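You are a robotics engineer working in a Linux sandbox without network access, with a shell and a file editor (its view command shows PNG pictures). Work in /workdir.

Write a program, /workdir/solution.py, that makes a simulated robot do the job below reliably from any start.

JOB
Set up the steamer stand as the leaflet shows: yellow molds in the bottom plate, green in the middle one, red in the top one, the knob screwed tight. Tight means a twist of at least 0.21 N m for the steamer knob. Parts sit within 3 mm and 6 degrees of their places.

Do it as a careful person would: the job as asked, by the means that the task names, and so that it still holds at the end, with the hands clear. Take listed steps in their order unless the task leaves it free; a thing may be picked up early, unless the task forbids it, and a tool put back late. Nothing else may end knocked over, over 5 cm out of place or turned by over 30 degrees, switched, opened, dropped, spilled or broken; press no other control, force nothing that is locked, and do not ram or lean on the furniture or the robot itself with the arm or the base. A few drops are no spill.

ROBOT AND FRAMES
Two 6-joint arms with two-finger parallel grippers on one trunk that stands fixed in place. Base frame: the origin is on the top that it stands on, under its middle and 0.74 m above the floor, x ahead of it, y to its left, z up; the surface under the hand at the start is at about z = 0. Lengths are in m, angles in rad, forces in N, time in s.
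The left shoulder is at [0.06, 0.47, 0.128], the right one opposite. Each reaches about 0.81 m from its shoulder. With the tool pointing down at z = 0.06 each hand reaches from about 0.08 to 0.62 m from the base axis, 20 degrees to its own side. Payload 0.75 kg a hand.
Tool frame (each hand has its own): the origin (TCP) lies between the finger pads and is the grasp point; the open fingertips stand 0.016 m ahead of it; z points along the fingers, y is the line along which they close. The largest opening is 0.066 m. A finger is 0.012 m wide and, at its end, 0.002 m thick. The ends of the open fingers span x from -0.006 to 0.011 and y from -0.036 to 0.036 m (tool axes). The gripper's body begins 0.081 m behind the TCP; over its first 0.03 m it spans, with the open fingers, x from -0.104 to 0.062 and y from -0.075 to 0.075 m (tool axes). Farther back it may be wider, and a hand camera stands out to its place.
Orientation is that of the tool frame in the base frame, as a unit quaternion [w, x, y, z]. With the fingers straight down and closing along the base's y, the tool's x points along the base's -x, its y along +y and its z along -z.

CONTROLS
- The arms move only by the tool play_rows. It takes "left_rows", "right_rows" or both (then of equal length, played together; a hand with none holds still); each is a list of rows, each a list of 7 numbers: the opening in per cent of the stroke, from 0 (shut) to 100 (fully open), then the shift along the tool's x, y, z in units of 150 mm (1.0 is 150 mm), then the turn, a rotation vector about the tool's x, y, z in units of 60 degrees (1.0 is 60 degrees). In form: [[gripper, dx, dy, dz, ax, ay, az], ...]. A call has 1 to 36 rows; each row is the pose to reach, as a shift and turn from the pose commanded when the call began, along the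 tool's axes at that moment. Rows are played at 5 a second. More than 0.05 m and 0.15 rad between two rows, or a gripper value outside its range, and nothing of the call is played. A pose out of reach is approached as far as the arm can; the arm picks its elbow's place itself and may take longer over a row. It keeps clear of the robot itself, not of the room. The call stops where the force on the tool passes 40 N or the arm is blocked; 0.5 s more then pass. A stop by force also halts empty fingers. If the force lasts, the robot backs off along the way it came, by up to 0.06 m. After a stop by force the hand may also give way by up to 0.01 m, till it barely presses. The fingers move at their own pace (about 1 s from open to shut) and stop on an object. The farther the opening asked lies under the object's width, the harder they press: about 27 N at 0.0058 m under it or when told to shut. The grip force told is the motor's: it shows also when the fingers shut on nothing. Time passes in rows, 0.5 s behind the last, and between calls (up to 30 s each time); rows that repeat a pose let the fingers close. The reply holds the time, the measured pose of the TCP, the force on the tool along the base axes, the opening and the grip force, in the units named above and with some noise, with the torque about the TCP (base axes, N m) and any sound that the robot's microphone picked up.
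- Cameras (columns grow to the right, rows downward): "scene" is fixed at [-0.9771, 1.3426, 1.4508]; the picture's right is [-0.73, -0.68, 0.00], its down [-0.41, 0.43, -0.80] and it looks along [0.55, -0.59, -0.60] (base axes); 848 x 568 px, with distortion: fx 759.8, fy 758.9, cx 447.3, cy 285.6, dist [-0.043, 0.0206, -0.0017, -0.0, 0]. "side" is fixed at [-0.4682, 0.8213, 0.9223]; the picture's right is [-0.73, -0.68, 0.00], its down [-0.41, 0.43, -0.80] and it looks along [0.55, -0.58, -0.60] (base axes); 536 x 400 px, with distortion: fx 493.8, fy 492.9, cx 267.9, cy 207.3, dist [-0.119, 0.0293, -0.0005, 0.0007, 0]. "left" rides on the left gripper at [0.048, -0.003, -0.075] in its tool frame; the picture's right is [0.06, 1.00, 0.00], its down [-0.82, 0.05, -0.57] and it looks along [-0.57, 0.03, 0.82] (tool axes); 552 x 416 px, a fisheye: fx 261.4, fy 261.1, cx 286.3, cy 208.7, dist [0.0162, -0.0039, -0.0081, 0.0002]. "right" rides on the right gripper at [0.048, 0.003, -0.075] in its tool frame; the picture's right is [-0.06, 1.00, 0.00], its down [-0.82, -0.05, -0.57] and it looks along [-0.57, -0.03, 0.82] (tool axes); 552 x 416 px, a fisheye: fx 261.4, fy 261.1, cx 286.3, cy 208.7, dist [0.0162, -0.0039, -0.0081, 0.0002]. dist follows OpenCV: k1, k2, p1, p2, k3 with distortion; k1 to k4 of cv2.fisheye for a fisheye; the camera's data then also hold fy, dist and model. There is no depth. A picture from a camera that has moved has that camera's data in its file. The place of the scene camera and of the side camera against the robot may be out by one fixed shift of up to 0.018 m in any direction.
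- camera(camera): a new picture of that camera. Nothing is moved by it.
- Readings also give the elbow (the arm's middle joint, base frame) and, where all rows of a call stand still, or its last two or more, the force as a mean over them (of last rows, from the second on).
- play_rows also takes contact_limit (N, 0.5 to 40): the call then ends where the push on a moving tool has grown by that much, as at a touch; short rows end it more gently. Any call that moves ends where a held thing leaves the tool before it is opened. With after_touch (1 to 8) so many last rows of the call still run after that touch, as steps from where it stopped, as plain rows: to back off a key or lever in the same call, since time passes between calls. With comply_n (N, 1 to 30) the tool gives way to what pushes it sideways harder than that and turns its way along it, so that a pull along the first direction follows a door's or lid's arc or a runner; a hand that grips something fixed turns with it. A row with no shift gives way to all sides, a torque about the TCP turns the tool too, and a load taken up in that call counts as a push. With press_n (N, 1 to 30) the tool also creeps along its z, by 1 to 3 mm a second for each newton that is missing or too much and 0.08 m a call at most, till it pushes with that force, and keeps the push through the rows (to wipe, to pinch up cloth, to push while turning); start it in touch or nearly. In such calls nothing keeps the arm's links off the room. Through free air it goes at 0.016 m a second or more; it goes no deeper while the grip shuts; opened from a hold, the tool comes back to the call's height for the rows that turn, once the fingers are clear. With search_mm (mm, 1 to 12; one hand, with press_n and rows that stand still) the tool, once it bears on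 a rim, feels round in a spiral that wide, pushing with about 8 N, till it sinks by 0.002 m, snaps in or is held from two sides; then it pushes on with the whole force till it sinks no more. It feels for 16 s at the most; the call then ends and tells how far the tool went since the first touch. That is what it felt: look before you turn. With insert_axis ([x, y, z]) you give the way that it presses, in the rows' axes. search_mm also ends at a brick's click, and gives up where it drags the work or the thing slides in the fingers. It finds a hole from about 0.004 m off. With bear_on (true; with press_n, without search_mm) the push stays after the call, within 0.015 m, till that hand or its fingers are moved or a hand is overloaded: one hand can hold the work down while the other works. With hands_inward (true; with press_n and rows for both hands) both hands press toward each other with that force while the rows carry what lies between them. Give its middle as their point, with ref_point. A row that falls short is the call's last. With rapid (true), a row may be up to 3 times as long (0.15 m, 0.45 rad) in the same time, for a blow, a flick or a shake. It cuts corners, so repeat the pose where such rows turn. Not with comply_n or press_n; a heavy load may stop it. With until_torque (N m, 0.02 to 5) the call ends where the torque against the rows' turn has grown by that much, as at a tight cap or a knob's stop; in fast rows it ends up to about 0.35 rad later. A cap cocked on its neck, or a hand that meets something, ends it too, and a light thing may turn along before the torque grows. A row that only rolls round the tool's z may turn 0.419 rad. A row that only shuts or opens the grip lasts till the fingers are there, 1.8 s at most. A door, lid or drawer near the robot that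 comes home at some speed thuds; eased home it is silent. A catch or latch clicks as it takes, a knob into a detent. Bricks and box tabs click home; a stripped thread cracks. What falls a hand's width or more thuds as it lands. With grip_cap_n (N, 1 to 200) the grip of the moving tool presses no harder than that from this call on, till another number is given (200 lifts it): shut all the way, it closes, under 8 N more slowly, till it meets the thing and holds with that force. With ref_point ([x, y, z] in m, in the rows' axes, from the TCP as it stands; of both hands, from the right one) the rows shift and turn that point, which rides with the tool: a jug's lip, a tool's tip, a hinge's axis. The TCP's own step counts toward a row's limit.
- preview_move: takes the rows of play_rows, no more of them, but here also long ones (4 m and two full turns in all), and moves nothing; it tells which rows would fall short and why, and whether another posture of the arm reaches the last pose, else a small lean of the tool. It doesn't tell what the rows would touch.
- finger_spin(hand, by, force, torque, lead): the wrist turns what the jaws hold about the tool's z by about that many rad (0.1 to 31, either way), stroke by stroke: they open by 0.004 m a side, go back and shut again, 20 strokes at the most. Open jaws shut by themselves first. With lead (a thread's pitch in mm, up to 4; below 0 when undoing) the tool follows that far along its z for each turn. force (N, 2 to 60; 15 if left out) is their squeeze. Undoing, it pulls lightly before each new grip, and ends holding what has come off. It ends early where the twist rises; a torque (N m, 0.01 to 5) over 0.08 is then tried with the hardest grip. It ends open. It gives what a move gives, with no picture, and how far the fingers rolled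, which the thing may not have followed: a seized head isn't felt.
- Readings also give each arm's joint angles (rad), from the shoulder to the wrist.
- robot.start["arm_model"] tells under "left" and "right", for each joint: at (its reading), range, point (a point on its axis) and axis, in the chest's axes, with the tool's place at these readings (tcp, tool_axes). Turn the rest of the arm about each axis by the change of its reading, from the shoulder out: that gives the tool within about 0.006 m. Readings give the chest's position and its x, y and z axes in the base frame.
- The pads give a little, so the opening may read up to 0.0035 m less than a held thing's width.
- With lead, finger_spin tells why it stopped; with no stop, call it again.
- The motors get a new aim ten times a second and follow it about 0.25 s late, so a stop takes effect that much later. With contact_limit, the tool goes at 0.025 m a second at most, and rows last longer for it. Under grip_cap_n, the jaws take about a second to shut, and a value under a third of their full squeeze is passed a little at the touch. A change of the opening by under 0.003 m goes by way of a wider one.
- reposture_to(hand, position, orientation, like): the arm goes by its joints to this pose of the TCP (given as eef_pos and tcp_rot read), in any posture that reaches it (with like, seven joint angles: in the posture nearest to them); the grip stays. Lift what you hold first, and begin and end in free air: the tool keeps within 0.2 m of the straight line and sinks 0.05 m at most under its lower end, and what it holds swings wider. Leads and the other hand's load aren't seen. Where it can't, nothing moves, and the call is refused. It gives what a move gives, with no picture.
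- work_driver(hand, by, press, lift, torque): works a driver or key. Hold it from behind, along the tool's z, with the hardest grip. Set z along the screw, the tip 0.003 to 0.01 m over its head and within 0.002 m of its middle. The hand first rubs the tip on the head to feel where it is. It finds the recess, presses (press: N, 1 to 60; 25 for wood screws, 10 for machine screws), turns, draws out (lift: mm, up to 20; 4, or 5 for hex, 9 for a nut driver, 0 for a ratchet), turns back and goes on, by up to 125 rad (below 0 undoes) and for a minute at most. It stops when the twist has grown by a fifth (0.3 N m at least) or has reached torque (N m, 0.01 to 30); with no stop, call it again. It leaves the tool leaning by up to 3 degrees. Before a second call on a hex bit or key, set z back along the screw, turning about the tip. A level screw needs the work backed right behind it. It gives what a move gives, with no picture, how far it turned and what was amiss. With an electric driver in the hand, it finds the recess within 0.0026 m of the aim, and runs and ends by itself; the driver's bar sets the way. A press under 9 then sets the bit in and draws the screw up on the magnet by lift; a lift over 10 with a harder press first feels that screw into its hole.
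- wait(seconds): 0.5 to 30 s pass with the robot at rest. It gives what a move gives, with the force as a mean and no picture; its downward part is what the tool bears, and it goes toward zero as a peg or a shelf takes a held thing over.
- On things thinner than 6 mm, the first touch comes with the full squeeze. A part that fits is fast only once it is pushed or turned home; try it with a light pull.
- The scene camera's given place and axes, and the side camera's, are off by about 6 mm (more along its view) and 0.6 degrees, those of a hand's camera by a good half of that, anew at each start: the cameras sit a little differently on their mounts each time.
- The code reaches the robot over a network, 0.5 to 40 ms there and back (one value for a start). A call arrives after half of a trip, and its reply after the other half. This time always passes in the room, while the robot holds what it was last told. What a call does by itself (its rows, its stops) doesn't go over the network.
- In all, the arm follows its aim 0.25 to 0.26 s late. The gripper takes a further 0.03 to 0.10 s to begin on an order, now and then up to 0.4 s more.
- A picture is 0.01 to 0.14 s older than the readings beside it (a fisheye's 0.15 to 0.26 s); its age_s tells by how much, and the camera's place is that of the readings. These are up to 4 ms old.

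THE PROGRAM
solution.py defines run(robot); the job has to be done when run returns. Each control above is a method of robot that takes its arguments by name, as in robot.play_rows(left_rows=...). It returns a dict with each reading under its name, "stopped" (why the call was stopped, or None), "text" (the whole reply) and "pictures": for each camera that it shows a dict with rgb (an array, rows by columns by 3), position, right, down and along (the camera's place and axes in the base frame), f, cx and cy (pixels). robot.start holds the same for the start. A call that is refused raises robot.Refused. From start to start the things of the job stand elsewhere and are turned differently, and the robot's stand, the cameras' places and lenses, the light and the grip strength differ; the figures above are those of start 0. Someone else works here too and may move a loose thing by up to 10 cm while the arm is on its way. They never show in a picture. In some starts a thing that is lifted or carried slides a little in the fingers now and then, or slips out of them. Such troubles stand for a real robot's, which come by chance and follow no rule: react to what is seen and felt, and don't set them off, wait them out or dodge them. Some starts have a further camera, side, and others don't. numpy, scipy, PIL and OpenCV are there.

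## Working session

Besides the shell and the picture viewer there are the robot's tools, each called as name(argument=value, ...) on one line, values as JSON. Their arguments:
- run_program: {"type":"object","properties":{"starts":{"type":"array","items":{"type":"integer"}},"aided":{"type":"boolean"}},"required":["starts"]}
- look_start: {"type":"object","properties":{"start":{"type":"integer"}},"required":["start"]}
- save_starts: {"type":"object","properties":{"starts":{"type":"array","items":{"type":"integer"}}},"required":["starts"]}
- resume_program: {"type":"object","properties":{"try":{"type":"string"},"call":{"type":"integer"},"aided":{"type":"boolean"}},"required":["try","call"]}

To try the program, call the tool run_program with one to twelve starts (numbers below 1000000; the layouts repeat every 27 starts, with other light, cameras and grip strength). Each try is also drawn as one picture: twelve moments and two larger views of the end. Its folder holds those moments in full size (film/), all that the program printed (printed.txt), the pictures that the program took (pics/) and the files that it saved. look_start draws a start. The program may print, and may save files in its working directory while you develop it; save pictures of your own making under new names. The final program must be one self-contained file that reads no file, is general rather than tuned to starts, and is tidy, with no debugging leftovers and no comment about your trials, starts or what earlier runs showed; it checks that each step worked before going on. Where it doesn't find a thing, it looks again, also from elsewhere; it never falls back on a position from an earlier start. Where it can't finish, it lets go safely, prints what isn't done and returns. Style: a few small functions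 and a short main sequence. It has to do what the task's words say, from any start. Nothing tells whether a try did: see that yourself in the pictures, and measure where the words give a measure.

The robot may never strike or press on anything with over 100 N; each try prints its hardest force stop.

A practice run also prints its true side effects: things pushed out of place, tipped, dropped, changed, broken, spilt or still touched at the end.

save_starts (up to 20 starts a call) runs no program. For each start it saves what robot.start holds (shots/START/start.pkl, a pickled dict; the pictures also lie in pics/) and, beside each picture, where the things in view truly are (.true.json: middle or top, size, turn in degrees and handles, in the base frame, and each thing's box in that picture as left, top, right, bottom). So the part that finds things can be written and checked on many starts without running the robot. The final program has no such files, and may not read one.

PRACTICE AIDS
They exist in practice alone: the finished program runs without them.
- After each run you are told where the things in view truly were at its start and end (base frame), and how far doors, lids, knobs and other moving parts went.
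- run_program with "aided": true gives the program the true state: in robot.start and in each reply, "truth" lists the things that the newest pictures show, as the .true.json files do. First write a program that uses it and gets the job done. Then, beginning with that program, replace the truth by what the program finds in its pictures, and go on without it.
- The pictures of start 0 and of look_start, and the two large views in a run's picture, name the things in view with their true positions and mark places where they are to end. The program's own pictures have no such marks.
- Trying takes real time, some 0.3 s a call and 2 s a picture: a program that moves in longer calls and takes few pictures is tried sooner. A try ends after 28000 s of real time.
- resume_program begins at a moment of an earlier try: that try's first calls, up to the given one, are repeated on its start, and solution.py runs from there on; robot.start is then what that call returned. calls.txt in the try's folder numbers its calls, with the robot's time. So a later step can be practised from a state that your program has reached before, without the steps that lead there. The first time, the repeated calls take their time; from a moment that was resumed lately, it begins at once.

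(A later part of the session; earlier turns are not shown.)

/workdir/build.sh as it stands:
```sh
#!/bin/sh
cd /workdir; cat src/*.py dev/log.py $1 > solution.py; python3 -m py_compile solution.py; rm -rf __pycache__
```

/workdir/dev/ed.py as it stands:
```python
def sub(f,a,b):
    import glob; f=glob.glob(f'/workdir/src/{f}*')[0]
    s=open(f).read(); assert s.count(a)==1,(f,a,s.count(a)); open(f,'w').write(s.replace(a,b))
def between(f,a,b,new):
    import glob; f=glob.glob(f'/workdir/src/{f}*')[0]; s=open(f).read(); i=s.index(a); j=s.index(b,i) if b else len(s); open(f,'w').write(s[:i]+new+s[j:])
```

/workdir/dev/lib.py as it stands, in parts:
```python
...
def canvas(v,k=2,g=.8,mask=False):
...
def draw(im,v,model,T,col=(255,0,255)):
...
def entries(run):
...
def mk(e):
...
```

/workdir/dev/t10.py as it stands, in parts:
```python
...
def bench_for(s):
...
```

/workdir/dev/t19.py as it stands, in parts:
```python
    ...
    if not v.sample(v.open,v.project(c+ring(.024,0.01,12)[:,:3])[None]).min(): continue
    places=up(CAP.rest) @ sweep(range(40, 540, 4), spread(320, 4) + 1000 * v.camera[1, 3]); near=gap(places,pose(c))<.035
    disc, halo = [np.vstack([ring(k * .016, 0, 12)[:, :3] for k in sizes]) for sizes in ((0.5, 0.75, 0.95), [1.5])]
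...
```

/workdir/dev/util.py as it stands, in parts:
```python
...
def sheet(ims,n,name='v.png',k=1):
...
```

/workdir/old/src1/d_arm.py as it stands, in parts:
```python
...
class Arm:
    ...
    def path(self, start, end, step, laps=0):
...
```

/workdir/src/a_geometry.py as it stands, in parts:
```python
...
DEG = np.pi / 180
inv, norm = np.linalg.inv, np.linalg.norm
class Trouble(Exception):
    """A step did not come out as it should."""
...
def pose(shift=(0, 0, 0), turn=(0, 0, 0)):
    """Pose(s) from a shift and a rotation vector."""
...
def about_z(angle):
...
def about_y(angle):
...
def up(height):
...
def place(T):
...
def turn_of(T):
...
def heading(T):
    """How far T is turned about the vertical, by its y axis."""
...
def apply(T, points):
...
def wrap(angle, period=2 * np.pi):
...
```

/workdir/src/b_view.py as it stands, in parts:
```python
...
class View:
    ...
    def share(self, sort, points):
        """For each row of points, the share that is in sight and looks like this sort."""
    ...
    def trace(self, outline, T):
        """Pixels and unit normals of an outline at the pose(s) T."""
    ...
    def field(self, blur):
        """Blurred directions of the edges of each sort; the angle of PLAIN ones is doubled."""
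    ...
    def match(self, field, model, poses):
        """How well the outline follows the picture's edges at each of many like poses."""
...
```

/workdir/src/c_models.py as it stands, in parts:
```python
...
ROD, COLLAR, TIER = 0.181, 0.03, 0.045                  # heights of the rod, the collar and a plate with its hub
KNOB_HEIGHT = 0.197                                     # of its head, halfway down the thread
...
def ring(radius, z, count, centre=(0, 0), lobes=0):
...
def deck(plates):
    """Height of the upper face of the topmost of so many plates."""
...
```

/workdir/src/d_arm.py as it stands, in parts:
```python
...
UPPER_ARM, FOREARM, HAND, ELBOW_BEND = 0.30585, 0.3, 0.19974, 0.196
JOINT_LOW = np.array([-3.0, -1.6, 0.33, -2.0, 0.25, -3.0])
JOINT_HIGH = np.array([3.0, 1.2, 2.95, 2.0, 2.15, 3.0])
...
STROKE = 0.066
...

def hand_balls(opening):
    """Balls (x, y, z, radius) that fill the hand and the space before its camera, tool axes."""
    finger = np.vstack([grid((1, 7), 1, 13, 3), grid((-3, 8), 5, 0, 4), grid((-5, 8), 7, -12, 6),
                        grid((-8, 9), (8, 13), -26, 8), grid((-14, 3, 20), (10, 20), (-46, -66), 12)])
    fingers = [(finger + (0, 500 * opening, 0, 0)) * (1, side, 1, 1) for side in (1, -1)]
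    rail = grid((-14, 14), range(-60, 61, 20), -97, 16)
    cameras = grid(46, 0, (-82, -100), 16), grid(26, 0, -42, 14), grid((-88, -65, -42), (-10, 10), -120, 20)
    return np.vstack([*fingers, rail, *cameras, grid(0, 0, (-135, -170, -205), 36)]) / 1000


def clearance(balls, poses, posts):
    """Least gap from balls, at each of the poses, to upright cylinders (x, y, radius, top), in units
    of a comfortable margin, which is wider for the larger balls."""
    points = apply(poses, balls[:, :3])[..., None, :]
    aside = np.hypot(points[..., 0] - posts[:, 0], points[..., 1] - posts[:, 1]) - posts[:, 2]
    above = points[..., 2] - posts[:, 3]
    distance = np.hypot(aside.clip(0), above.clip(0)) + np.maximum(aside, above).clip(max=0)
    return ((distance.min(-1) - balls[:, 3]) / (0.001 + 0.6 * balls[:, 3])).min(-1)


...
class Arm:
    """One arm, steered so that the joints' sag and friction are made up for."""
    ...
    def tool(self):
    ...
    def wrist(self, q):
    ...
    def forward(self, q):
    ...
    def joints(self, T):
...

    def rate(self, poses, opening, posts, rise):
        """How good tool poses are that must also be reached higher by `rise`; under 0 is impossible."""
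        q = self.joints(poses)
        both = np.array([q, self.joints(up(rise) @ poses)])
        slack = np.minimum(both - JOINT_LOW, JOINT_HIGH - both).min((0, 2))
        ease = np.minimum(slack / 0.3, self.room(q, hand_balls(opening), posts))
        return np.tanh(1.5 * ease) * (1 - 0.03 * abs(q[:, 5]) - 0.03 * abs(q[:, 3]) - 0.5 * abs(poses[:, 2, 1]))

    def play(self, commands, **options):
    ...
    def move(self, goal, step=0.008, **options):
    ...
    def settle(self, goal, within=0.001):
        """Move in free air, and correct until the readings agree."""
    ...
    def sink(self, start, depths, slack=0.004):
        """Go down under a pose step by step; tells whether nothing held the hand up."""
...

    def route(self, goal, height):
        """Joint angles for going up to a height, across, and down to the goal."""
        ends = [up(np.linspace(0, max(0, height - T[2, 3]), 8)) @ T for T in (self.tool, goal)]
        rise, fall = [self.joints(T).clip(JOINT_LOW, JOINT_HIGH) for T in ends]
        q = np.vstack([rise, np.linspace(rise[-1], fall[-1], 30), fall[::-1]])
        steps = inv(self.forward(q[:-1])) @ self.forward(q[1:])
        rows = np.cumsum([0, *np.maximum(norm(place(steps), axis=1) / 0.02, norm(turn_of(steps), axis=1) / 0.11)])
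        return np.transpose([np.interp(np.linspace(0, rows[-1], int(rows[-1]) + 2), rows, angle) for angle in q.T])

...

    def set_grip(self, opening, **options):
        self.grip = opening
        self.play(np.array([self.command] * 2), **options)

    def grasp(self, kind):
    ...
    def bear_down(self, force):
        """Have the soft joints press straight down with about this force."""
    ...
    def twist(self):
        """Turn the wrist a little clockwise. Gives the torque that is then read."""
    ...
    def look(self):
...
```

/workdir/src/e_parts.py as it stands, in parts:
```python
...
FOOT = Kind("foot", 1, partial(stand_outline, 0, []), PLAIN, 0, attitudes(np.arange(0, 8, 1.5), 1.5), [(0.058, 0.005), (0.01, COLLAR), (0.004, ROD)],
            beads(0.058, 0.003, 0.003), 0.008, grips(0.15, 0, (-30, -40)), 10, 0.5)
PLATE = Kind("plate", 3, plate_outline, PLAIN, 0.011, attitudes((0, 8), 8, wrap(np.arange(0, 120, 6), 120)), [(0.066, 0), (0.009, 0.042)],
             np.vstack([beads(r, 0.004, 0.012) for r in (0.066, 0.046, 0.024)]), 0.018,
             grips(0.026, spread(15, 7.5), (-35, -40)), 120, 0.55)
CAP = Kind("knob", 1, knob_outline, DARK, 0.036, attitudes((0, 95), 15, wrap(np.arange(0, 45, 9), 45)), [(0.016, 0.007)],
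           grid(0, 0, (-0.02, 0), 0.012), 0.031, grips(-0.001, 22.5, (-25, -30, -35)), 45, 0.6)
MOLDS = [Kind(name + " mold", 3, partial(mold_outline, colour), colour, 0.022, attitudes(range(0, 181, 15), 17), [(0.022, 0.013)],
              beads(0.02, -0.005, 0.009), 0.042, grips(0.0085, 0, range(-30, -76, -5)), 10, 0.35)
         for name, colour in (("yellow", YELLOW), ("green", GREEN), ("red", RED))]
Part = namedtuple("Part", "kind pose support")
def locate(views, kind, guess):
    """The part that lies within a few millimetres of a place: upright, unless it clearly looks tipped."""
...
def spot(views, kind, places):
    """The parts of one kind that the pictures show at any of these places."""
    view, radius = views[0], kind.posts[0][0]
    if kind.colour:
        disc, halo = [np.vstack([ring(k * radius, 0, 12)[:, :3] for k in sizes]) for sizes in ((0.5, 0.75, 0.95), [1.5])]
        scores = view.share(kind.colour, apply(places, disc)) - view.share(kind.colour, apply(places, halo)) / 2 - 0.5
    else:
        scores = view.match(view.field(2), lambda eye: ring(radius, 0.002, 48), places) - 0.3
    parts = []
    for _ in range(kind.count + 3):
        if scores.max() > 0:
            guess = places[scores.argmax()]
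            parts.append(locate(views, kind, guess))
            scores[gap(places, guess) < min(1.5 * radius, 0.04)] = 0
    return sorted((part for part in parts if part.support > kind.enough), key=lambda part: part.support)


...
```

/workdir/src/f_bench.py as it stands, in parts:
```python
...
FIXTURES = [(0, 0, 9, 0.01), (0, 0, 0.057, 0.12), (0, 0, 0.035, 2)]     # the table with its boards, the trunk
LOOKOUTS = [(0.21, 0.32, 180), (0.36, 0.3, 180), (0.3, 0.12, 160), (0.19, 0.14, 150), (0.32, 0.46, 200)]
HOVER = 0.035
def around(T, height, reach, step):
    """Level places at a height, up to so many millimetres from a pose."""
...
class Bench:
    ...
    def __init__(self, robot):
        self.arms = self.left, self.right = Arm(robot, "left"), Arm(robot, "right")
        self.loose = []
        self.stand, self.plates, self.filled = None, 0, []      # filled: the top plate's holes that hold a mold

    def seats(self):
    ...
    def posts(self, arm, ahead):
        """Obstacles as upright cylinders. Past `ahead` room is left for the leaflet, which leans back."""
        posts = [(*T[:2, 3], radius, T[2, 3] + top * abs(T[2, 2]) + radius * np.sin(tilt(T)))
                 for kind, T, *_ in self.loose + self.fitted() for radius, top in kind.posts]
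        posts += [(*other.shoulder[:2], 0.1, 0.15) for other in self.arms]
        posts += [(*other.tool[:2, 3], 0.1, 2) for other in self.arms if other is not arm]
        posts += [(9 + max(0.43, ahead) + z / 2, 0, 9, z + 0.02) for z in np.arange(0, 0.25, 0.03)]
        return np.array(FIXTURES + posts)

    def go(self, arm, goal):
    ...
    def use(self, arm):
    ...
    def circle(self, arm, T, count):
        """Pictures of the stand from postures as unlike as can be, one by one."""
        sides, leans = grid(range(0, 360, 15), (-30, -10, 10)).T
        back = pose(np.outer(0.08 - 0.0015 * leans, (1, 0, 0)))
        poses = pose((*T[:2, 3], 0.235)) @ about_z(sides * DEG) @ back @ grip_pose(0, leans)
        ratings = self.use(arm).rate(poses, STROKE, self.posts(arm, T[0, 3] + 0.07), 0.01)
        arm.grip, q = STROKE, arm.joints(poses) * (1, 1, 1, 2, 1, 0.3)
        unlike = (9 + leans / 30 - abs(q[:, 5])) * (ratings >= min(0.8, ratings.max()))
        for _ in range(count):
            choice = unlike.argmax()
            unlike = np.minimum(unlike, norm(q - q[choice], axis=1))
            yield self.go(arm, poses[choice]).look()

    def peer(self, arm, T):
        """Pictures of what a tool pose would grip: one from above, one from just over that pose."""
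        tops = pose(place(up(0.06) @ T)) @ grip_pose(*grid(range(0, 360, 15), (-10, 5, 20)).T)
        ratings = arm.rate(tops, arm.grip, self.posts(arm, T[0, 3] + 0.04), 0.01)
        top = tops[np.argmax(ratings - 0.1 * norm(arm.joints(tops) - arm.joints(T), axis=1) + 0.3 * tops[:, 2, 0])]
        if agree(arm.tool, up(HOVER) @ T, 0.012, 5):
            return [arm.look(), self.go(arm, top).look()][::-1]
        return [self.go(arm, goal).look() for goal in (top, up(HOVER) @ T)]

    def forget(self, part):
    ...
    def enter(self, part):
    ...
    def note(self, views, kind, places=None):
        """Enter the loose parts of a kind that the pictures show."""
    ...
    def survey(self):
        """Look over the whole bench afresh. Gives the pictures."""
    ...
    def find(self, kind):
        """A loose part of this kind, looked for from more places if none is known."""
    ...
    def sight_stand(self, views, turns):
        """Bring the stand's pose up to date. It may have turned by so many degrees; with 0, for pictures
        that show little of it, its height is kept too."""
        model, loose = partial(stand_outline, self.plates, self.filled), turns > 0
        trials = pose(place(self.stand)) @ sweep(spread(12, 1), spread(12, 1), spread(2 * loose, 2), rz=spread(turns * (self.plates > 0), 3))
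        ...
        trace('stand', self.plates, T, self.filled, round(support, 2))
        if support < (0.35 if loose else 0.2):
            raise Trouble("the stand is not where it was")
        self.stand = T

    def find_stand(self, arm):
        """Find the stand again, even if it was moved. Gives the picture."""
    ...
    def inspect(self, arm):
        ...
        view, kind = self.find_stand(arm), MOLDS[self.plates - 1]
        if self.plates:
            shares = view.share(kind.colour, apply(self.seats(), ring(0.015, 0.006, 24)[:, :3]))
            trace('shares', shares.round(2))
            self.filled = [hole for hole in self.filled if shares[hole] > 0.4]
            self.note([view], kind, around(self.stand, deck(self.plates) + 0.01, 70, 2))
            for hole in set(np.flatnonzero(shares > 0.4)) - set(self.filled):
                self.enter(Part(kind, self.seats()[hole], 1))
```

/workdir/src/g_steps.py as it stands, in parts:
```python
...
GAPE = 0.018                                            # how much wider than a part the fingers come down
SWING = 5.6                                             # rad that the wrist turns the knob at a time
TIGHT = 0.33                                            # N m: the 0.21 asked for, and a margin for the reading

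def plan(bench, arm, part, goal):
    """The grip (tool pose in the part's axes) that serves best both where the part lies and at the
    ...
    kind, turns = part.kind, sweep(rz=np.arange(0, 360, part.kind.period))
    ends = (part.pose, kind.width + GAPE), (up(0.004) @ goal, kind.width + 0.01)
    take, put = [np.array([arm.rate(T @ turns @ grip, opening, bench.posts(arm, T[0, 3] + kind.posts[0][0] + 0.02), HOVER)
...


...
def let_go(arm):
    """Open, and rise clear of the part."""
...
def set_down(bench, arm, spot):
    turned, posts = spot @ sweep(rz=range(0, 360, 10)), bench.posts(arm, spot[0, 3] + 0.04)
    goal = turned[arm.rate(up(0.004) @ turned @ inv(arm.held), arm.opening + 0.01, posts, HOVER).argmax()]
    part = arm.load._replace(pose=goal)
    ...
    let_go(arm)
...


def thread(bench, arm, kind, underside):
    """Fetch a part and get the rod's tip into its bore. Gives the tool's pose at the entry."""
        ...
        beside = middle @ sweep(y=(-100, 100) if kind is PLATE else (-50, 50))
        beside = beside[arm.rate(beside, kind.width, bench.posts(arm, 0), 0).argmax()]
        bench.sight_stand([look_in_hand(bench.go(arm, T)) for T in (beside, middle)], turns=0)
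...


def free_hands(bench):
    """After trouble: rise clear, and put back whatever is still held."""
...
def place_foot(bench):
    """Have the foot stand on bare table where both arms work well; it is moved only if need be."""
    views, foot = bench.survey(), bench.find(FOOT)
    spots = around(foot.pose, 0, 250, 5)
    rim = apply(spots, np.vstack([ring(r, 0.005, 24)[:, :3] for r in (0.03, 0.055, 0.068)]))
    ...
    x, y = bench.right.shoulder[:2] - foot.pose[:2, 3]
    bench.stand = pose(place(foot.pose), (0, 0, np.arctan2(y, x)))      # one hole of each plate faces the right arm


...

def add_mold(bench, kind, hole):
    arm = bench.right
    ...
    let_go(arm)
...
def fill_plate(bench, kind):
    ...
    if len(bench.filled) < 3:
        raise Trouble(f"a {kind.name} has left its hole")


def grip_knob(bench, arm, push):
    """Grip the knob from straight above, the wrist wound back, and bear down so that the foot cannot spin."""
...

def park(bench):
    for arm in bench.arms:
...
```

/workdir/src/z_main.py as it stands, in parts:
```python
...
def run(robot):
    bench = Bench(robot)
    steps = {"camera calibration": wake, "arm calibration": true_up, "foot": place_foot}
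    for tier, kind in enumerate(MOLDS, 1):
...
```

```bash
cd /workdir/dev && cat > t20.py <<'EOF'
from t10 import *
import sys
rng=np.random.default_rng(0); R=[]
def follow(self,q): self.q=q; self.angles=q[-1]
Arm.follow=follow
def balls_of(a):
    balls=hand_balls(a.opening)
    if a.load: sh=a.load.kind.balls; balls=np.vstack([balls,np.c_[apply(a.held,sh[:,:3]),sh[:,3]]])
    return balls
def leg(b,a,goal,tag):
    posts=b.posts(a,max(a.tool[0,3],goal[0,3])+(.09 if a.load and a.load.kind is PLATE else .04)); balls=balls_of(a); q0=a.angles; ok=True
    try: b.go(a,goal); q=a.q
    except Trouble: ok=False; q=a.route(goal,.25); a.angles=q[-1]
    room=a.room(q,balls,posts); i=room.argmin(); T=a.forward(np.vstack([q0,q])); g=T[:,2,:3]; st=inv(T[:-1])@T[1:]
    sw=np.degrees(norm(g-np.linspace(g[0],g[-1],len(g)),axis=1).max()) if a.load else 0
    R.append((room.min(),sw,len(q),norm(turn_of(st),axis=1).max(),abs(np.diff(q,axis=0)).max()))
    if not ok or room.min()<.1 or (sw>15 and a.load.kind is PLATE):
        j=np.argmin([a.room(q[i:i+1],balls,p[None])[0] for p in posts])
        print(tag,ok,np.round(R[-1],2),i,posts[j].round(2),q0[3:].round(1),q[i].round(1),q[-1][3:].round(1))
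for s in range(0,27,int(sys.argv[1])):
    b=bench_for(s); S=[(.235,.035),(.27,.05),(.225,.07),(.24,.03)][s%4]
    b.stand=pose((*S,0),(0,0,np.arctan2(-.47-S[1],.06-S[0])+rng.normal()*.08))
    for n,p in enumerate(list(b.loose)):
        a=b.left if p.kind is PLATE else b.right; b.plates=1+n%3; hole=rng.integers(3); b.filled=[2,1,0][:2-hole]
        if p.kind is PLATE: b.plates-=1; b.filled=[0,1,2]*(b.plates>0)
        goal=b.seats()[hole] if p.kind is MOLDS[0] else b.stand@up(.184 if p.kind is PLATE else .209)
        b.use(a); grip,goal,ok=plan(b,a,p,goal)
        if not ok: print(s,p.kind.name,'impossible'); continue
        tag=f'{s} {p.kind.name[-5:]} {b.plates}/{hole}'
        a.opening=STROKE; leg(b,a,up(HOVER)@p.pose@grip,tag+' fetch')
        b.forget(p); a.load,a.held,a.opening=p,inv(grip),p.kind.width
        leg(b,a,up(HOVER if p.kind is MOLDS[0] else .02)@goal@grip,tag); a.load=None
print(len(R),np.percentile(R,(0,5,50,95,100),axis=0).round(2))
EOF
time python3 t20.py 2
```

```text
0 plate 0/1 True [-1.33 21.65 28.    0.11  0.09] 24 [0.24 0.04 0.   0.18] [ 0.4  1.4 -2.6] [-1.1 -0.   1.8  0.1  0.9 -0.4] [ 0.1  0.9 -0.1]
0 plate 1/0 True [ 1.96 24.18 30.    0.11  0.15] 24 [0.24 0.04 0.   0.18] [-0.6  1.3  2.3] [-1.2 -0.   1.6  0.1  1.2 -0. ] [ 0.3  1.  -0.6]
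0 plate 2/1 True [ 1.32 15.58 28.    0.08  0.12] 23 [0.24 0.04 0.   0.18] [-0.6  1.3  2.1] [-1.  -0.   1.6 -0.   1.   0.2] [ 0.1  0.9 -0.1]
2 plate 0/2 True [ 1.25 16.45 32.    0.11  0.09] 27 [0.22 0.07 0.   0.18] [ 0.5  1.3 -2.4] [-1.1 -0.2  1.8  0.1  1.  -0.4] [ 0.   0.9 -0.1]
4 plate 0/0 True [ 1.47 19.22 33.    0.11  0.1 ] 28 [0.24 0.04 0.   0.18] [ 0.5  1.3 -2.5] [-1.2 -0.1  1.7  0.1  1.1 -0.4] [ 0.   0.9 -0. ]
4 plate 1/0 True [ 1.93 22.63 29.    0.11  0.15] 23 [0.24 0.04 0.   0.18] [-0.6  1.3  2.3] [-1.1 -0.   1.6  0.1  1.2  0.1] [ 0.3  0.9 -0.5]
6 plate 1/1 True [ 1.97 31.77 32.    0.11  0.16] 31 [0.22 0.07 0.   0.18] [-0.5  1.3  2.4] [-1.4 -0.   1.7  0.5  1.1 -1. ] [ 0.5  1.1 -1. ]
6 plate 2/2 True [ 1.3  18.47 29.    0.08  0.13] 24 [0.22 0.07 0.   0.18] [-0.6  1.3  2.2] [-1.  -0.1  1.8  0.   1.   0.1] [ 0.1  0.9 -0.2]
8 plate 0/2 True [ 1.26 16.86 32.    0.11  0.1 ] 27 [0.24 0.04 0.   0.18] [ 0.6  1.3 -2.3] [-1.1 -0.1  1.7  0.1  1.1 -0.3] [-0.   0.9  0. ]
8 plate 1/1 True [ 1.97 18.34 32.    0.11  0.12] 31 [0.24 0.04 0.   0.18] [ 0.5  1.5 -2.4] [-1.2 -0.   1.7 -0.   0.9  0. ] [-0.   0.9  0. ]
10 plate 0/2 True [-1.52 25.61 33.    0.11  0.08] 28 [0.22 0.07 0.   0.18] [ 0.2  1.5 -2.9] [-1.1 -0.1  1.9  0.2  1.  -0.6] [ 0.2  0.9 -0.3]
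10 plate 2/1 True [ 1.75 19.45 31.    0.07  0.1 ] 27 [0.22 0.07 0.   0.18] [-0.5  1.5  2.2] [-1.1 -0.1  1.7  0.1  1.  -0. ] [ 0.2  0.9 -0.3]
14  mold 2/2 False [-0.47 28.36 42.    0.11  0.12] 15 [0.   0.   0.04 2.  ] [-0.5  1.  -1.4] [ 1.5  0.2  1.3 -0.4  1.6 -1.1] [-0.6  1.2  1.2]
14  mold 3/1 fetch True [-0.67  0.   29.    0.08  0.07] 1 [0.22 0.07 0.01 0.16] [-0.6  1.2  1.2] [ 1.5  0.6  1.  -0.6  1.3  1.2] [-0.6  1.4  2.4]
14 plate 1/0 True [ 1.74 30.49 34.    0.11  0.14] 28 [0.22 0.07 0.   0.18] [-0.5  1.3  2.4] [-1.2 -0.1  1.7  0.3  1.3 -0.3] [ 0.5  1.  -0.9]
14 plate 2/2 True [ 1.97 17.33 29.    0.09  0.14] 28 [0.22 0.07 0.   0.18] [-0.6  1.2  2.2] [-1.2 -0.1  1.8  0.2  0.9 -0.3] [ 0.2  0.9 -0.3]
16 plate 0/2 True [ 1.39 16.64 32.    0.11  0.09] 27 [0.24 0.04 0.   0.18] [ 0.5  1.3 -2.4] [-1.1 -0.1  1.7  0.1  1.1 -0.4] [ 0.   0.9 -0.1]
16 plate 1/1 True [ 1.79 25.3  30.    0.11  0.15] 24 [0.24 0.04 0.   0.18] [-0.6  1.3  2.3] [-1.2  0.   1.5  0.2  1.2 -0.1] [ 0.4  1.  -0.7]
18 plate 1/1 True [ 1.97 29.39 31.    0.11  0.15] 30 [0.22 0.07 0.   0.18] [-0.5  1.3  2.4] [-1.4 -0.1  1.7  0.5  1.  -0.9] [ 0.5  1.  -0.9]
18 plate 2/1 True [ 1.97 17.29 29.    0.09  0.14] 28 [0.22 0.07 0.   0.18] [-0.6  1.2  2.2] [-1.2 -0.1  1.8  0.2  0.9 -0.3] [ 0.2  0.9 -0.3]
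20 plate 1/1 True [ 1.79 26.98 30.    0.11  0.15] 24 [0.24 0.04 0.   0.18] [-0.6  1.3  2.3] [-1.2  0.   1.5  0.2  1.3 -0.2] [ 0.4  1.  -0.8]
22 plate 0/1 True [-0.96 28.03 26.    0.11  0.19] 22 [0.22 0.07 0.   0.18] [-0.4  1.4  2.6] [-1.1 -0.1  1.9  0.1  0.9 -0.1] [ 0.2  0.9 -0.3]
22 plate 1/2 True [ 1.44 25.88 30.    0.11  0.15] 24 [0.22 0.07 0.   0.18] [-0.6  1.3  2.3] [-1.2 -0.1  1.7  0.2  1.2 -0.2] [ 0.4  1.  -0.7]
22  mold 3/2 True [ 0.02  7.67 30.    0.09  0.14] 26 [0.22 0.07 0.01 0.16] [-0.6  1.   1.8] [ 1.5  0.9  0.3 -0.5  1.8  1.1] [-0.5  1.6  1.3]
24 plate 0/2 True [ 1.33 17.23 33.    0.11  0.09] 28 [0.24 0.04 0.   0.18] [ 0.5  1.3 -2.4] [-1.1 -0.1  1.7  0.1  1.1 -0.3] [ 0.   0.9 -0. ]
24 plate 1/0 True [ 1.86 24.81 29.    0.11  0.15] 23 [0.24 0.04 0.   0.18] [-0.6  1.3  2.3] [-1.1  0.   1.5  0.1  1.2 -0.1] [ 0.4  1.  -0.6]
26 plate 0/2 True [ 1.23 16.36 32.    0.11  0.09] 26 [0.22 0.07 0.   0.18] [ 0.5  1.4 -2.4] [-1.2 -0.1  1.8  0.2  1.1 -0.6] [ 0.1  0.9 -0.2]
26 plate 1/1 True [ 1.97 22.13 32.    0.11  0.14] 31 [0.22 0.07 0.   0.18] [-0.5  1.4  2.3] [-1.3 -0.1  1.8  0.2  0.9 -0.4] [ 0.2  0.9 -0.4]
364 [[-1.52  0.    7.    0.01  0.04]
 [ 0.89  0.   11.    0.03  0.06]
 [ 1.73  0.02 26.    0.11  0.12]
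 [ 5.49 32.52 37.85  0.11  0.17]
 [ 5.7  47.25 48.    0.11  0.28]]
real	0m32.612s
user	0m31.198s
sys	0m1.572s
```

```bash
cd /workdir/dev && cat > /tmp/e.py <<'EOF'
import sys; sys.path.insert(0,'/workdir/dev')
from ed import *
between('d_','    """Least gap from balls','    points = apply','''    """Least gap from balls, at each of the poses, to each upright cylinder (x, y, radius, top), in
    units of a comfortable margin, which is wider for the larger balls."""
''')
sub('d_','((distance.min(-1) - balls[:, 3]) / (0.001 + 0.6 * balls[:, 3])).min(-1)','((distance - balls[:, 3:]) / (0.001 + 0.6 * balls[:, 3:])).min(-2)')
sub('d_','self.room(q, hand_balls(opening), posts))','self.room(q, hand_balls(opening), posts).min(1))')
between('d_','    def route','    def set_grip','''    def route(self, goal, height, pace):
        """Joint angles for going up to a height, across, and down to the goal. With a pace under 1 the
        wrist turns early, over 1 late. A load is kept level."""
        ends = [up(np.linspace(0, max(0, height - T[2, 3]), 8)) @ T for T in (self.tool, goal)]
        rise, fall = [self.joints(T).clip(JOINT_LOW, JOINT_HIGH) for T in ends]
        q = rise[-1] + (fall[-1] - rise[-1]) * np.linspace(0, 1, 30)[:, None] ** np.repeat([1 / pace, pace], 3).clip(1)
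        for _ in range(2 * bool(self.load)):
            plumb = self.forward(q)[:, 2, :3]
            righting = pose(turn=np.cross(np.linspace(plumb[0], plumb[-1], 30), plumb))
            q = (q + wrap(self.joints(self.forward(q) @ up(-HAND) @ righting @ up(HAND)) - q)).clip(JOINT_LOW, JOINT_HIGH)
        q = np.vstack([rise, q, fall[::-1]])
        steps = inv(self.forward(q[:-1])) @ self.forward(q[1:])
        sizes = norm(place(steps), axis=1) / 0.02, norm(turn_of(steps), axis=1) / 0.11, abs(np.diff(q.T)).max(0) / 0.16
        rows = np.cumsum([0, *np.max(sizes, 0)])
        return np.transpose([np.interp(np.linspace(0, rows[-1], int(rows[-1]) + 2), rows, angle) for angle in q.T])

    def travel(self, goal, posts):
        """Go to a pose by the lowest way that is clear."""
        balls = hand_balls(max(self.opening, self.grip))
        if self.load:
            shape = self.load.kind.balls
            balls = np.vstack([balls, np.c_[apply(self.held, shape[:, :3]), shape[:, 3]]])
        ways = []
        for height, pace in product(np.arange(0.03, 0.3, 0.025), (1, 0.3, 3)):
            q = self.route(goal, height, pace)
            room = self.room(q, balls, posts)
            if (room > np.minimum(0, room[[0, -1]].min(0) - 0.4)).all():
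                ways.append((((1.5 - room).clip(0, 1.5) ** 2).sum() + 0.05 * len(q), q))
        if not ways:
            raise Trouble(f"the {self.name} arm has no clear way")
        self.follow(min(ways, key=lambda way: way[0])[1][1:])

''')
sub('f_','posts += [(*other.shoulder[:2], 0.1, 0.15) for other in self.arms]','posts += [(*other.shoulder[:2], *size) for other in self.arms for size in ((0.1, 0.012), (0.075, 0.16))]')
between('e_','    if kind.colour:\n        disc','    parts = []','''    scores = view.match(view.field(2), lambda eye: ring(radius, 0.002, 48), places) - 0.3
    if kind.colour:
        disc, halo = [np.vstack([ring(k * radius, 0, 12)[:, :3] for k in sizes]) for sizes in ((0.5, 0.75, 0.95), [1.5])]
        scores += view.share(kind.colour, apply(places, disc)) - view.share(kind.colour, apply(places, halo)) / 2 - 0.4
''')
EOF
python3 /tmp/e.py; sed -i 's/room=a.room(q,balls,posts);/room=a.room(q,balls,posts).min(1);/; s/a.route(goal,.25)/a.route(goal,.25,1)/' t20.py; time python3 t20.py 2
cat > /tmp/s.py <<'EOF'
import sys; sys.path.insert(0,'/workdir/dev')
from show import *
ims=[]
for run,i in (('018_start0',82),('018_start0',84),('018_start37',87),('018_start2',111)):
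    v=mk(entries(run)[i]); im=canvas(v,1.25,.6)
    for r,z,c in ((.1,.005,(255,0,255)),(.075,.005,(0,255,255)),(.075,.08,(0,255,0))): draw(im,v,lambda e:ring(r,z,90),pose((.06,.47,0)),c)
    ims.append(im[:300])
sheet(ims,2)
EOF
python3 /tmp/s.py
```

```text
14  mold 2/2 False [-2.39 13.36 43.    0.11  0.12] 23 [0.   0.   0.04 2.  ] [-0.5  1.  -1.4] [ 1.5  0.4  1.   0.   1.6 -0.3] [-0.6  1.2  1.2]
14  mold 3/1 fetch True [-0.66  0.   29.    0.08  0.07] 1 [0.22 0.07 0.01 0.16] [-0.6  1.2  1.2] [ 1.5  0.6  1.  -0.6  1.3  1.2] [-0.6  1.4  2.4]
22  mold 3/2 True [ 0.04  7.67 31.    0.09  0.14] 27 [0.22 0.07 0.01 0.16] [-0.6  1.   1.8] [ 1.5  0.9  0.3 -0.5  1.8  1.1] [-0.5  1.6  1.3]
364 [[-2.39  0.    7.    0.01  0.04]
 [ 1.11  0.   11.    0.04  0.06]
 [ 1.73  0.   25.    0.11  0.14]
 [ 5.49  0.46 37.85  0.11  0.16]
 [ 5.78 13.36 46.    0.11  0.16]]
real	1m15.177s
user	1m11.044s
sys	0m4.304s
```

View /workdir/dev/v.png

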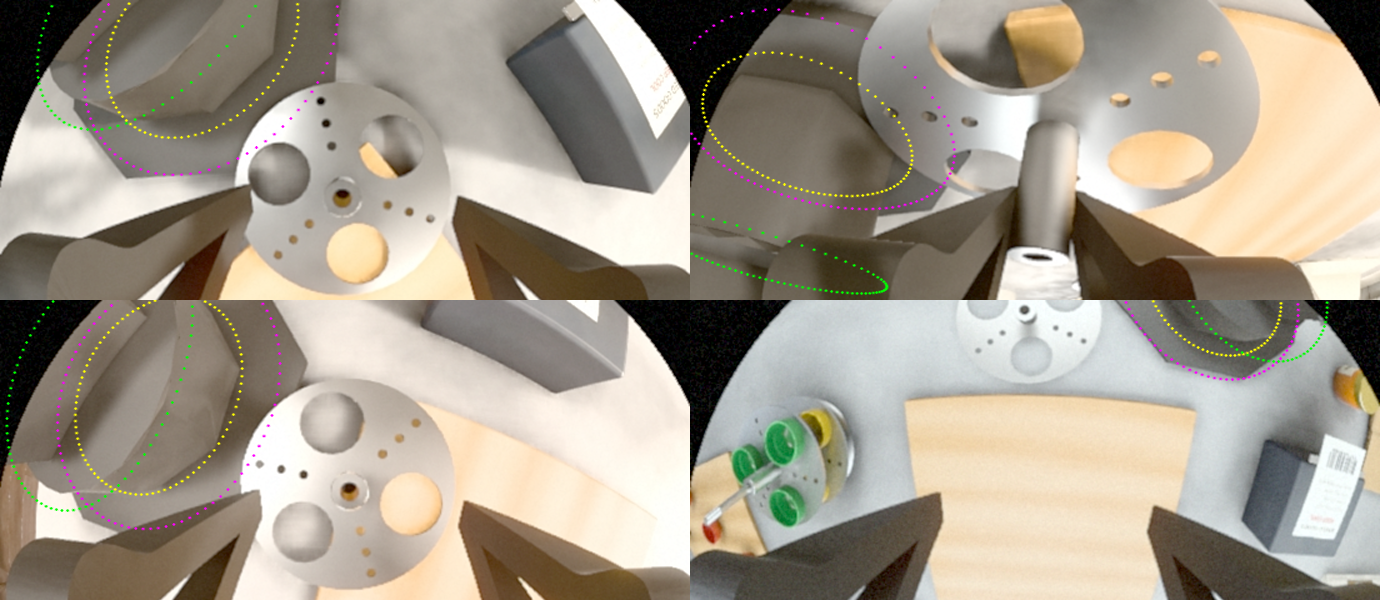

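```bash
cd /workdir/dev && cat > /tmp/e.py <<'EOF'
import sys; sys.path.insert(0,'/workdir/dev')
from ed import *
between('d_','    def route','        ends = [up(np','''    def route(self, goal, height, pace, swerve):
        """Joint angles for going up to a height, across, and down to the goal. With a pace under 1 the wrist
        turns early, over 1 late; a swerve leads away from the trunk. A load is kept level."""
''')
sub('d_','''        for _ in range(2 * bool(self.load)):''','''        q[:, 0] *= 1 - swerve * np.sin(np.linspace(0, np.pi, 30))
        for _ in range(2 * bool(self.load)):''')
sub('d_','''        for height, pace in product(np.arange(0.03, 0.3, 0.025), (1, 0.3, 3)):
            q = self.route(goal, height, pace)''','''        for height, manner in product(np.arange(0.03, 0.3, 0.025), [(1, 0), (0.3, 0), (3, 0), (1, 0.3)]):
            q = self.route(goal, height, *manner)''')
sub('f_','(0.19, 0.14, 150), (0.32, 0.46, 200)]','(0.26, 0.22, 0), (0.32, 0.46, 200), (0.19, 0.14, 150)]')
sub('f_','range(40, 540, 4)','range(0, 560, 4)')
sub('f_','if support < (0.35 if loose else 0.2):','if support < 0.22:')
sub('f_','''        self.stand, self.plates''','''        self.bearing = None                                     # the heading that all plates are given
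        self.stand, self.plates''')
between('f_','        if self.plates:\n            shares',None,'''        shares = view.share(kind.colour, apply(self.seats(), ring(0.015, 0.006, 24)[:, :3]))
        trace('shares', shares.round(2))
        self.filled = [hole for hole in self.filled if shares[hole] > 0.4]
        self.note([view], kind, around(self.stand, deck(self.plates) + 0.01, 70, 2))
        for hole in set(np.flatnonzero(shares > 0.4)) - set(self.filled):
            self.enter(Part(kind, self.seats()[hole], 1))


''')
sub('g_','''    views, foot = bench.survey(), bench.find(FOOT)
''','''    bench.stand = None
    foot, views = bench.find(FOOT), bench.survey()
''')
between('g_','    bench.stand = pose(place(foot.pose)','def add_mold','''    bench.bearing = np.arctan2(y, x)                    # one hole of each plate faces the right arm
    bench.stand = pose(place(foot.pose)) @ about_z(bench.bearing)


def line_up(bench):
    """Turn the top plate, if need be, until its holes stand over those of the others."""
    arm = bench.left
    for _ in range(5):
        bench.find_stand(arm)
        error = wrap(bench.bearing - heading(bench.stand), 120 * DEG)
        trace('line', error / DEG)
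        if abs(error) < (4 if bench.plates == 1 else 2.3) * DEG:
            bench.bearing -= error / bench.plates
            return
        plate = Part(PLATE, bench.stand @ up(deck(bench.plates) + 0.006), 1)
        grip, arm.grip = plan(bench, arm, plate, plate.pose)[0], PLATE.width + GAPE
        bench.go(arm, up(HOVER) @ plate.pose @ grip).settle(plate.pose @ grip)
        arm.grasp(PLATE)
        bench.sight_stand([arm.look()], 24)
        arm.move(plate.pose @ about_z(wrap(bench.bearing - heading(bench.stand), 120 * DEG)) @ grip)
        let_go(arm)
    raise Trouble("the plates do not line up")


def add_plate(bench, tier):
    arm, depth = bench.left, ROD + 0.003 - deck(tier)
    if not bench.plates:
        place_foot(bench)
    if bench.plates < tier:
        bench.find_stand(arm)
        entry = thread(bench, arm, PLATE, 0.003)
        bench.plates, bench.filled = tier, []
        down = arm.sink(entry, [*np.arange(0.018, depth - 0.004, 0.008), depth], 0.008)
        trace('down', down, ((place(arm.tool) - place(up(-depth) @ entry)) * 1000).round(1), arm.reply[arm.name + '_force'])
        let_go(arm)
    line_up(bench)


''')
sub('g_','''        raise Trouble(f"a {kind.name} has left its hole")
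''','''        raise Trouble(f"a {kind.name} has left its hole")
    line_up(bench)
''')
between('g_','def grip_knob','def park','''def grip_knob(bench, arm, aside, force):
    """Grip the knob from straight above, the wrist wound back and its axis so far aside, and bear down
    so that the foot does not spin."""
    def over(T):
        q = arm.joints(pose(place(T)) @ up(0.006) @ about_y(np.pi))
        return arm.forward(np.r_[q[:5], -SWING / 2]) @ pose((-aside, 0, 0))

    guess = bench.stand @ up(KNOB_HEIGHT)
    bench.go(arm, up(HOVER) @ over(guess)).move(over(guess))
    knob = locate([arm.look()], CAP, guess)
    trace('again', 'knob', knob.pose, knob.support)
    if knob.support < 0.4:
        raise Trouble("the knob is not on the rod")
    bench.stand[:2, 3] = knob.pose[:2, 3]
    arm.settle(over(knob.pose), 0.0007)
    arm.grasp(CAP)
    arm.bear_down(force)


def run_down(bench, arm):
    """Turn the knob by one swing of the wrist. Tells whether it has come up against the hub."""
    grip_knob(bench, arm, 0, 12)
    with suppress(Trouble):
        arm.play(arm.command @ about_z(np.linspace(0, SWING, 29)), until_torque=0.18)
    seated = arm.adrift or arm.reply[arm.name + "_moment"][2] > 0.24
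    trace('swing', arm.reply['stopped'], arm.reply['left_moment'], arm.reply['left_force'])
    free_hands(bench)
    return seated


def tighten(bench, arm):
    """Turn the knob on slowly. Gives the twist that it has borne, less the wrist's own friction."""
    friction, torques = np.mean([arm.twist() for _ in range(5)][1:]), [0, 0, 0]
    grip_knob(bench, arm, 0.003, 17)
    while np.mean(torques[-4:]) < 1.7 * TIGHT and len(torques) < 20:
        torques.append(arm.twist() - friction)
    trace('torques', friction, np.round(torques[3:], 2), arm.reply['left_force'], arm.opening)
    free_hands(bench)
    return np.convolve(torques, np.ones(4) / 4).max()


def add_knob(bench):
    knob = locate([bench.find_stand(bench.right)], CAP, bench.stand @ up(KNOB_HEIGHT))
    trace('on rod', 'knob', knob.pose, knob.support)
    if knob.support < 0.45:
        thread(bench, bench.right, CAP, 0.028)
        let_go(bench.right)
    bench.find_stand(bench.left)
    if not any(run_down(bench, bench.left) and tighten(bench, bench.left) > 1.25 * TIGHT for _ in range(10)):
        raise Trouble("the knob does not get tight")


''')
EOF
python3 /tmp/e.py; sed -i 's/a.route(goal,.25,1)/a.route(goal,.25,1,0)/' t20.py; time python3 t20.py 1; cd ..; ./build.sh
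```

```text
14  mold 1/2 True [-1.07  0.05 39.    0.11  0.16] 32 [0.22 0.07 0.   0.18] [ 0.6  1.  -1.7] [ 1.5  0.8  0.5 -0.5  1.7  1.2] [-0.5  1.4  1.4]
24  mold 1/2 True [-1.3   0.01 34.    0.04  0.12] 27 [0.24 0.04 0.   0.18] [-0.6  1.2  2. ] [ 1.5  0.8  0.6 -0.6  1.8  1.5] [-0.6  1.5  1.7]
24  mold 1/2 True [-1.4   0.01 33.    0.05  0.13] 26 [0.24 0.04 0.   0.18] [-0.7  1.   1.8] [ 1.5  0.8  0.6 -0.6  1.8  1.5] [-0.6  1.5  1.7]
702 [[-1.4   0.    5.    0.    0.04]
 [ 1.15  0.   11.    0.03  0.06]
 [ 1.74  0.   24.    0.11  0.13]
 [ 5.51  1.66 36.    0.11  0.16]
 [ 5.71 12.12 46.    0.11  0.16]]
real	2m55.717s
user	2m51.175s
sys	0m4.659s
```

```bash
cd /workdir/dev && cat > /tmp/e.py <<'EOF'
import sys; sys.path.insert(0,'/workdir/dev')
from ed import *
sub('g_','TIGHT = 0.33                                            # N m: the 0.21 asked for, and a margin for the reading','TIGHT = 0.21                                            # N m')
sub('d_','def hand_balls(opening):','def hand_balls(*openings):')
sub('d_','* (1, side, 1, 1) for side in (1, -1)]','* (1, side, 1, 1) for opening in openings for side in (1, -1)]')
sub('d_','def rate(self, poses, opening, posts, rise):','def rate(self, poses, openings, posts, rise):')
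sub('d_','hand_balls(opening), posts)','hand_balls(*openings), posts)')
sub('f_','rate(poses, STROKE,','rate(poses, [STROKE],')
sub('f_','rate(tops, arm.grip,','rate(tops, [arm.grip],')
between('g_','    ends = (part.pose','    worst =','''    take, put = [np.array([arm.rate(T @ turns @ grip, (kind.width, kind.width + gape),
                                    bench.posts(arm, T[0, 3] + kind.posts[0][0] + 0.02), HOVER) for grip in kind.grips])
                 for T, gape in ((part.pose, GAPE), (up(0.004) @ goal, 0.01))]
''')
sub('g_','arm.opening + 0.01, posts','[arm.opening + 0.01], posts')
sub('g_','rate(beside, kind.width,','rate(beside, [kind.width],')
sub('z_',', "foot": place_foot}','}')
EOF
python3 /tmp/e.py; time python3 t20.py 14; cd ..; ./build.sh; cat > sum.sh <<'EOF'
#!/bin/sh
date; for d in /workdir/runs/$1*; do echo $(basename $d) $(grep TROUBLE $d/trace.txt | cut -d' ' -f1 | uniq); grep -E "CRASH|Error" $d/trace.txt | cut -c1-170; grep -E "END p|END  k" $d/trace.txt | cut -c5- | tr '\n' ' '; grep "END  m" $d/trace.txt | tr ';' '\n' | grep -vE "r(38|39|40|41|42) z(32|33|77|78|122|123) t[01]$" | tr '\n' ';'; echo; echo ' line' $(grep ' line ' $d/trace.txt | awk '{printf "%.0f ",$3}'); grep torques $d/trace.txt | tr -s ' '; done
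EOF
```

```text
0 plate impossible
0 yellow mold impossible
0 yellow mold impossible
0 yellow mold impossible
0 plate impossible
0 yellow mold impossible
0 yellow mold impossible
0 yellow mold impossible
0 plate impossible
0 yellow mold impossible
0 yellow mold impossible
0 yellow mold impossible
0 knob impossible
14 plate impossible
14 yellow mold impossible
14 yellow mold impossible
14 yellow mold impossible
14 plate impossible
14 yellow mold impossible
14 yellow mold impossible
14 yellow mold impossible
14 plate impossible
14 yellow mold impossible
14 yellow mold impossible
14 yellow mold impossible
14 knob impossibleTraceback (most recent call last):
  File "/workdir/dev/t20.py", line 33, in <module>
    print(len(R),np.percentile(R,(0,5,50,95,100),axis=0).round(2))
                 ~~~~~~~~~~~~~^^^^^^^^^^^^^^^^^^^^^^^^^^
    return _quantile_unchecked(
        a, q, axis, out, overwrite_input, method, keepdims, weights)
    return _ureduce(a,
                    func=_quantile_ureduce_func,
    ...<5 lines>...
                    overwrite_input=overwrite_input,
                    method=method)
    r = func(a, **kwargs)
    result = _quantile(arr,
                       quantiles=q,
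    ...<2 lines>...
                       out=out,
                       weights=wgt)
    slices_having_nans = np.isnan(arr[-1, ...])
                                  ~~~^^^^^^^^^
IndexError: index -1 is out of bounds for axis 0 with size 0

real	0m3.566s
user	0m3.129s
sys	0m0.603s
```

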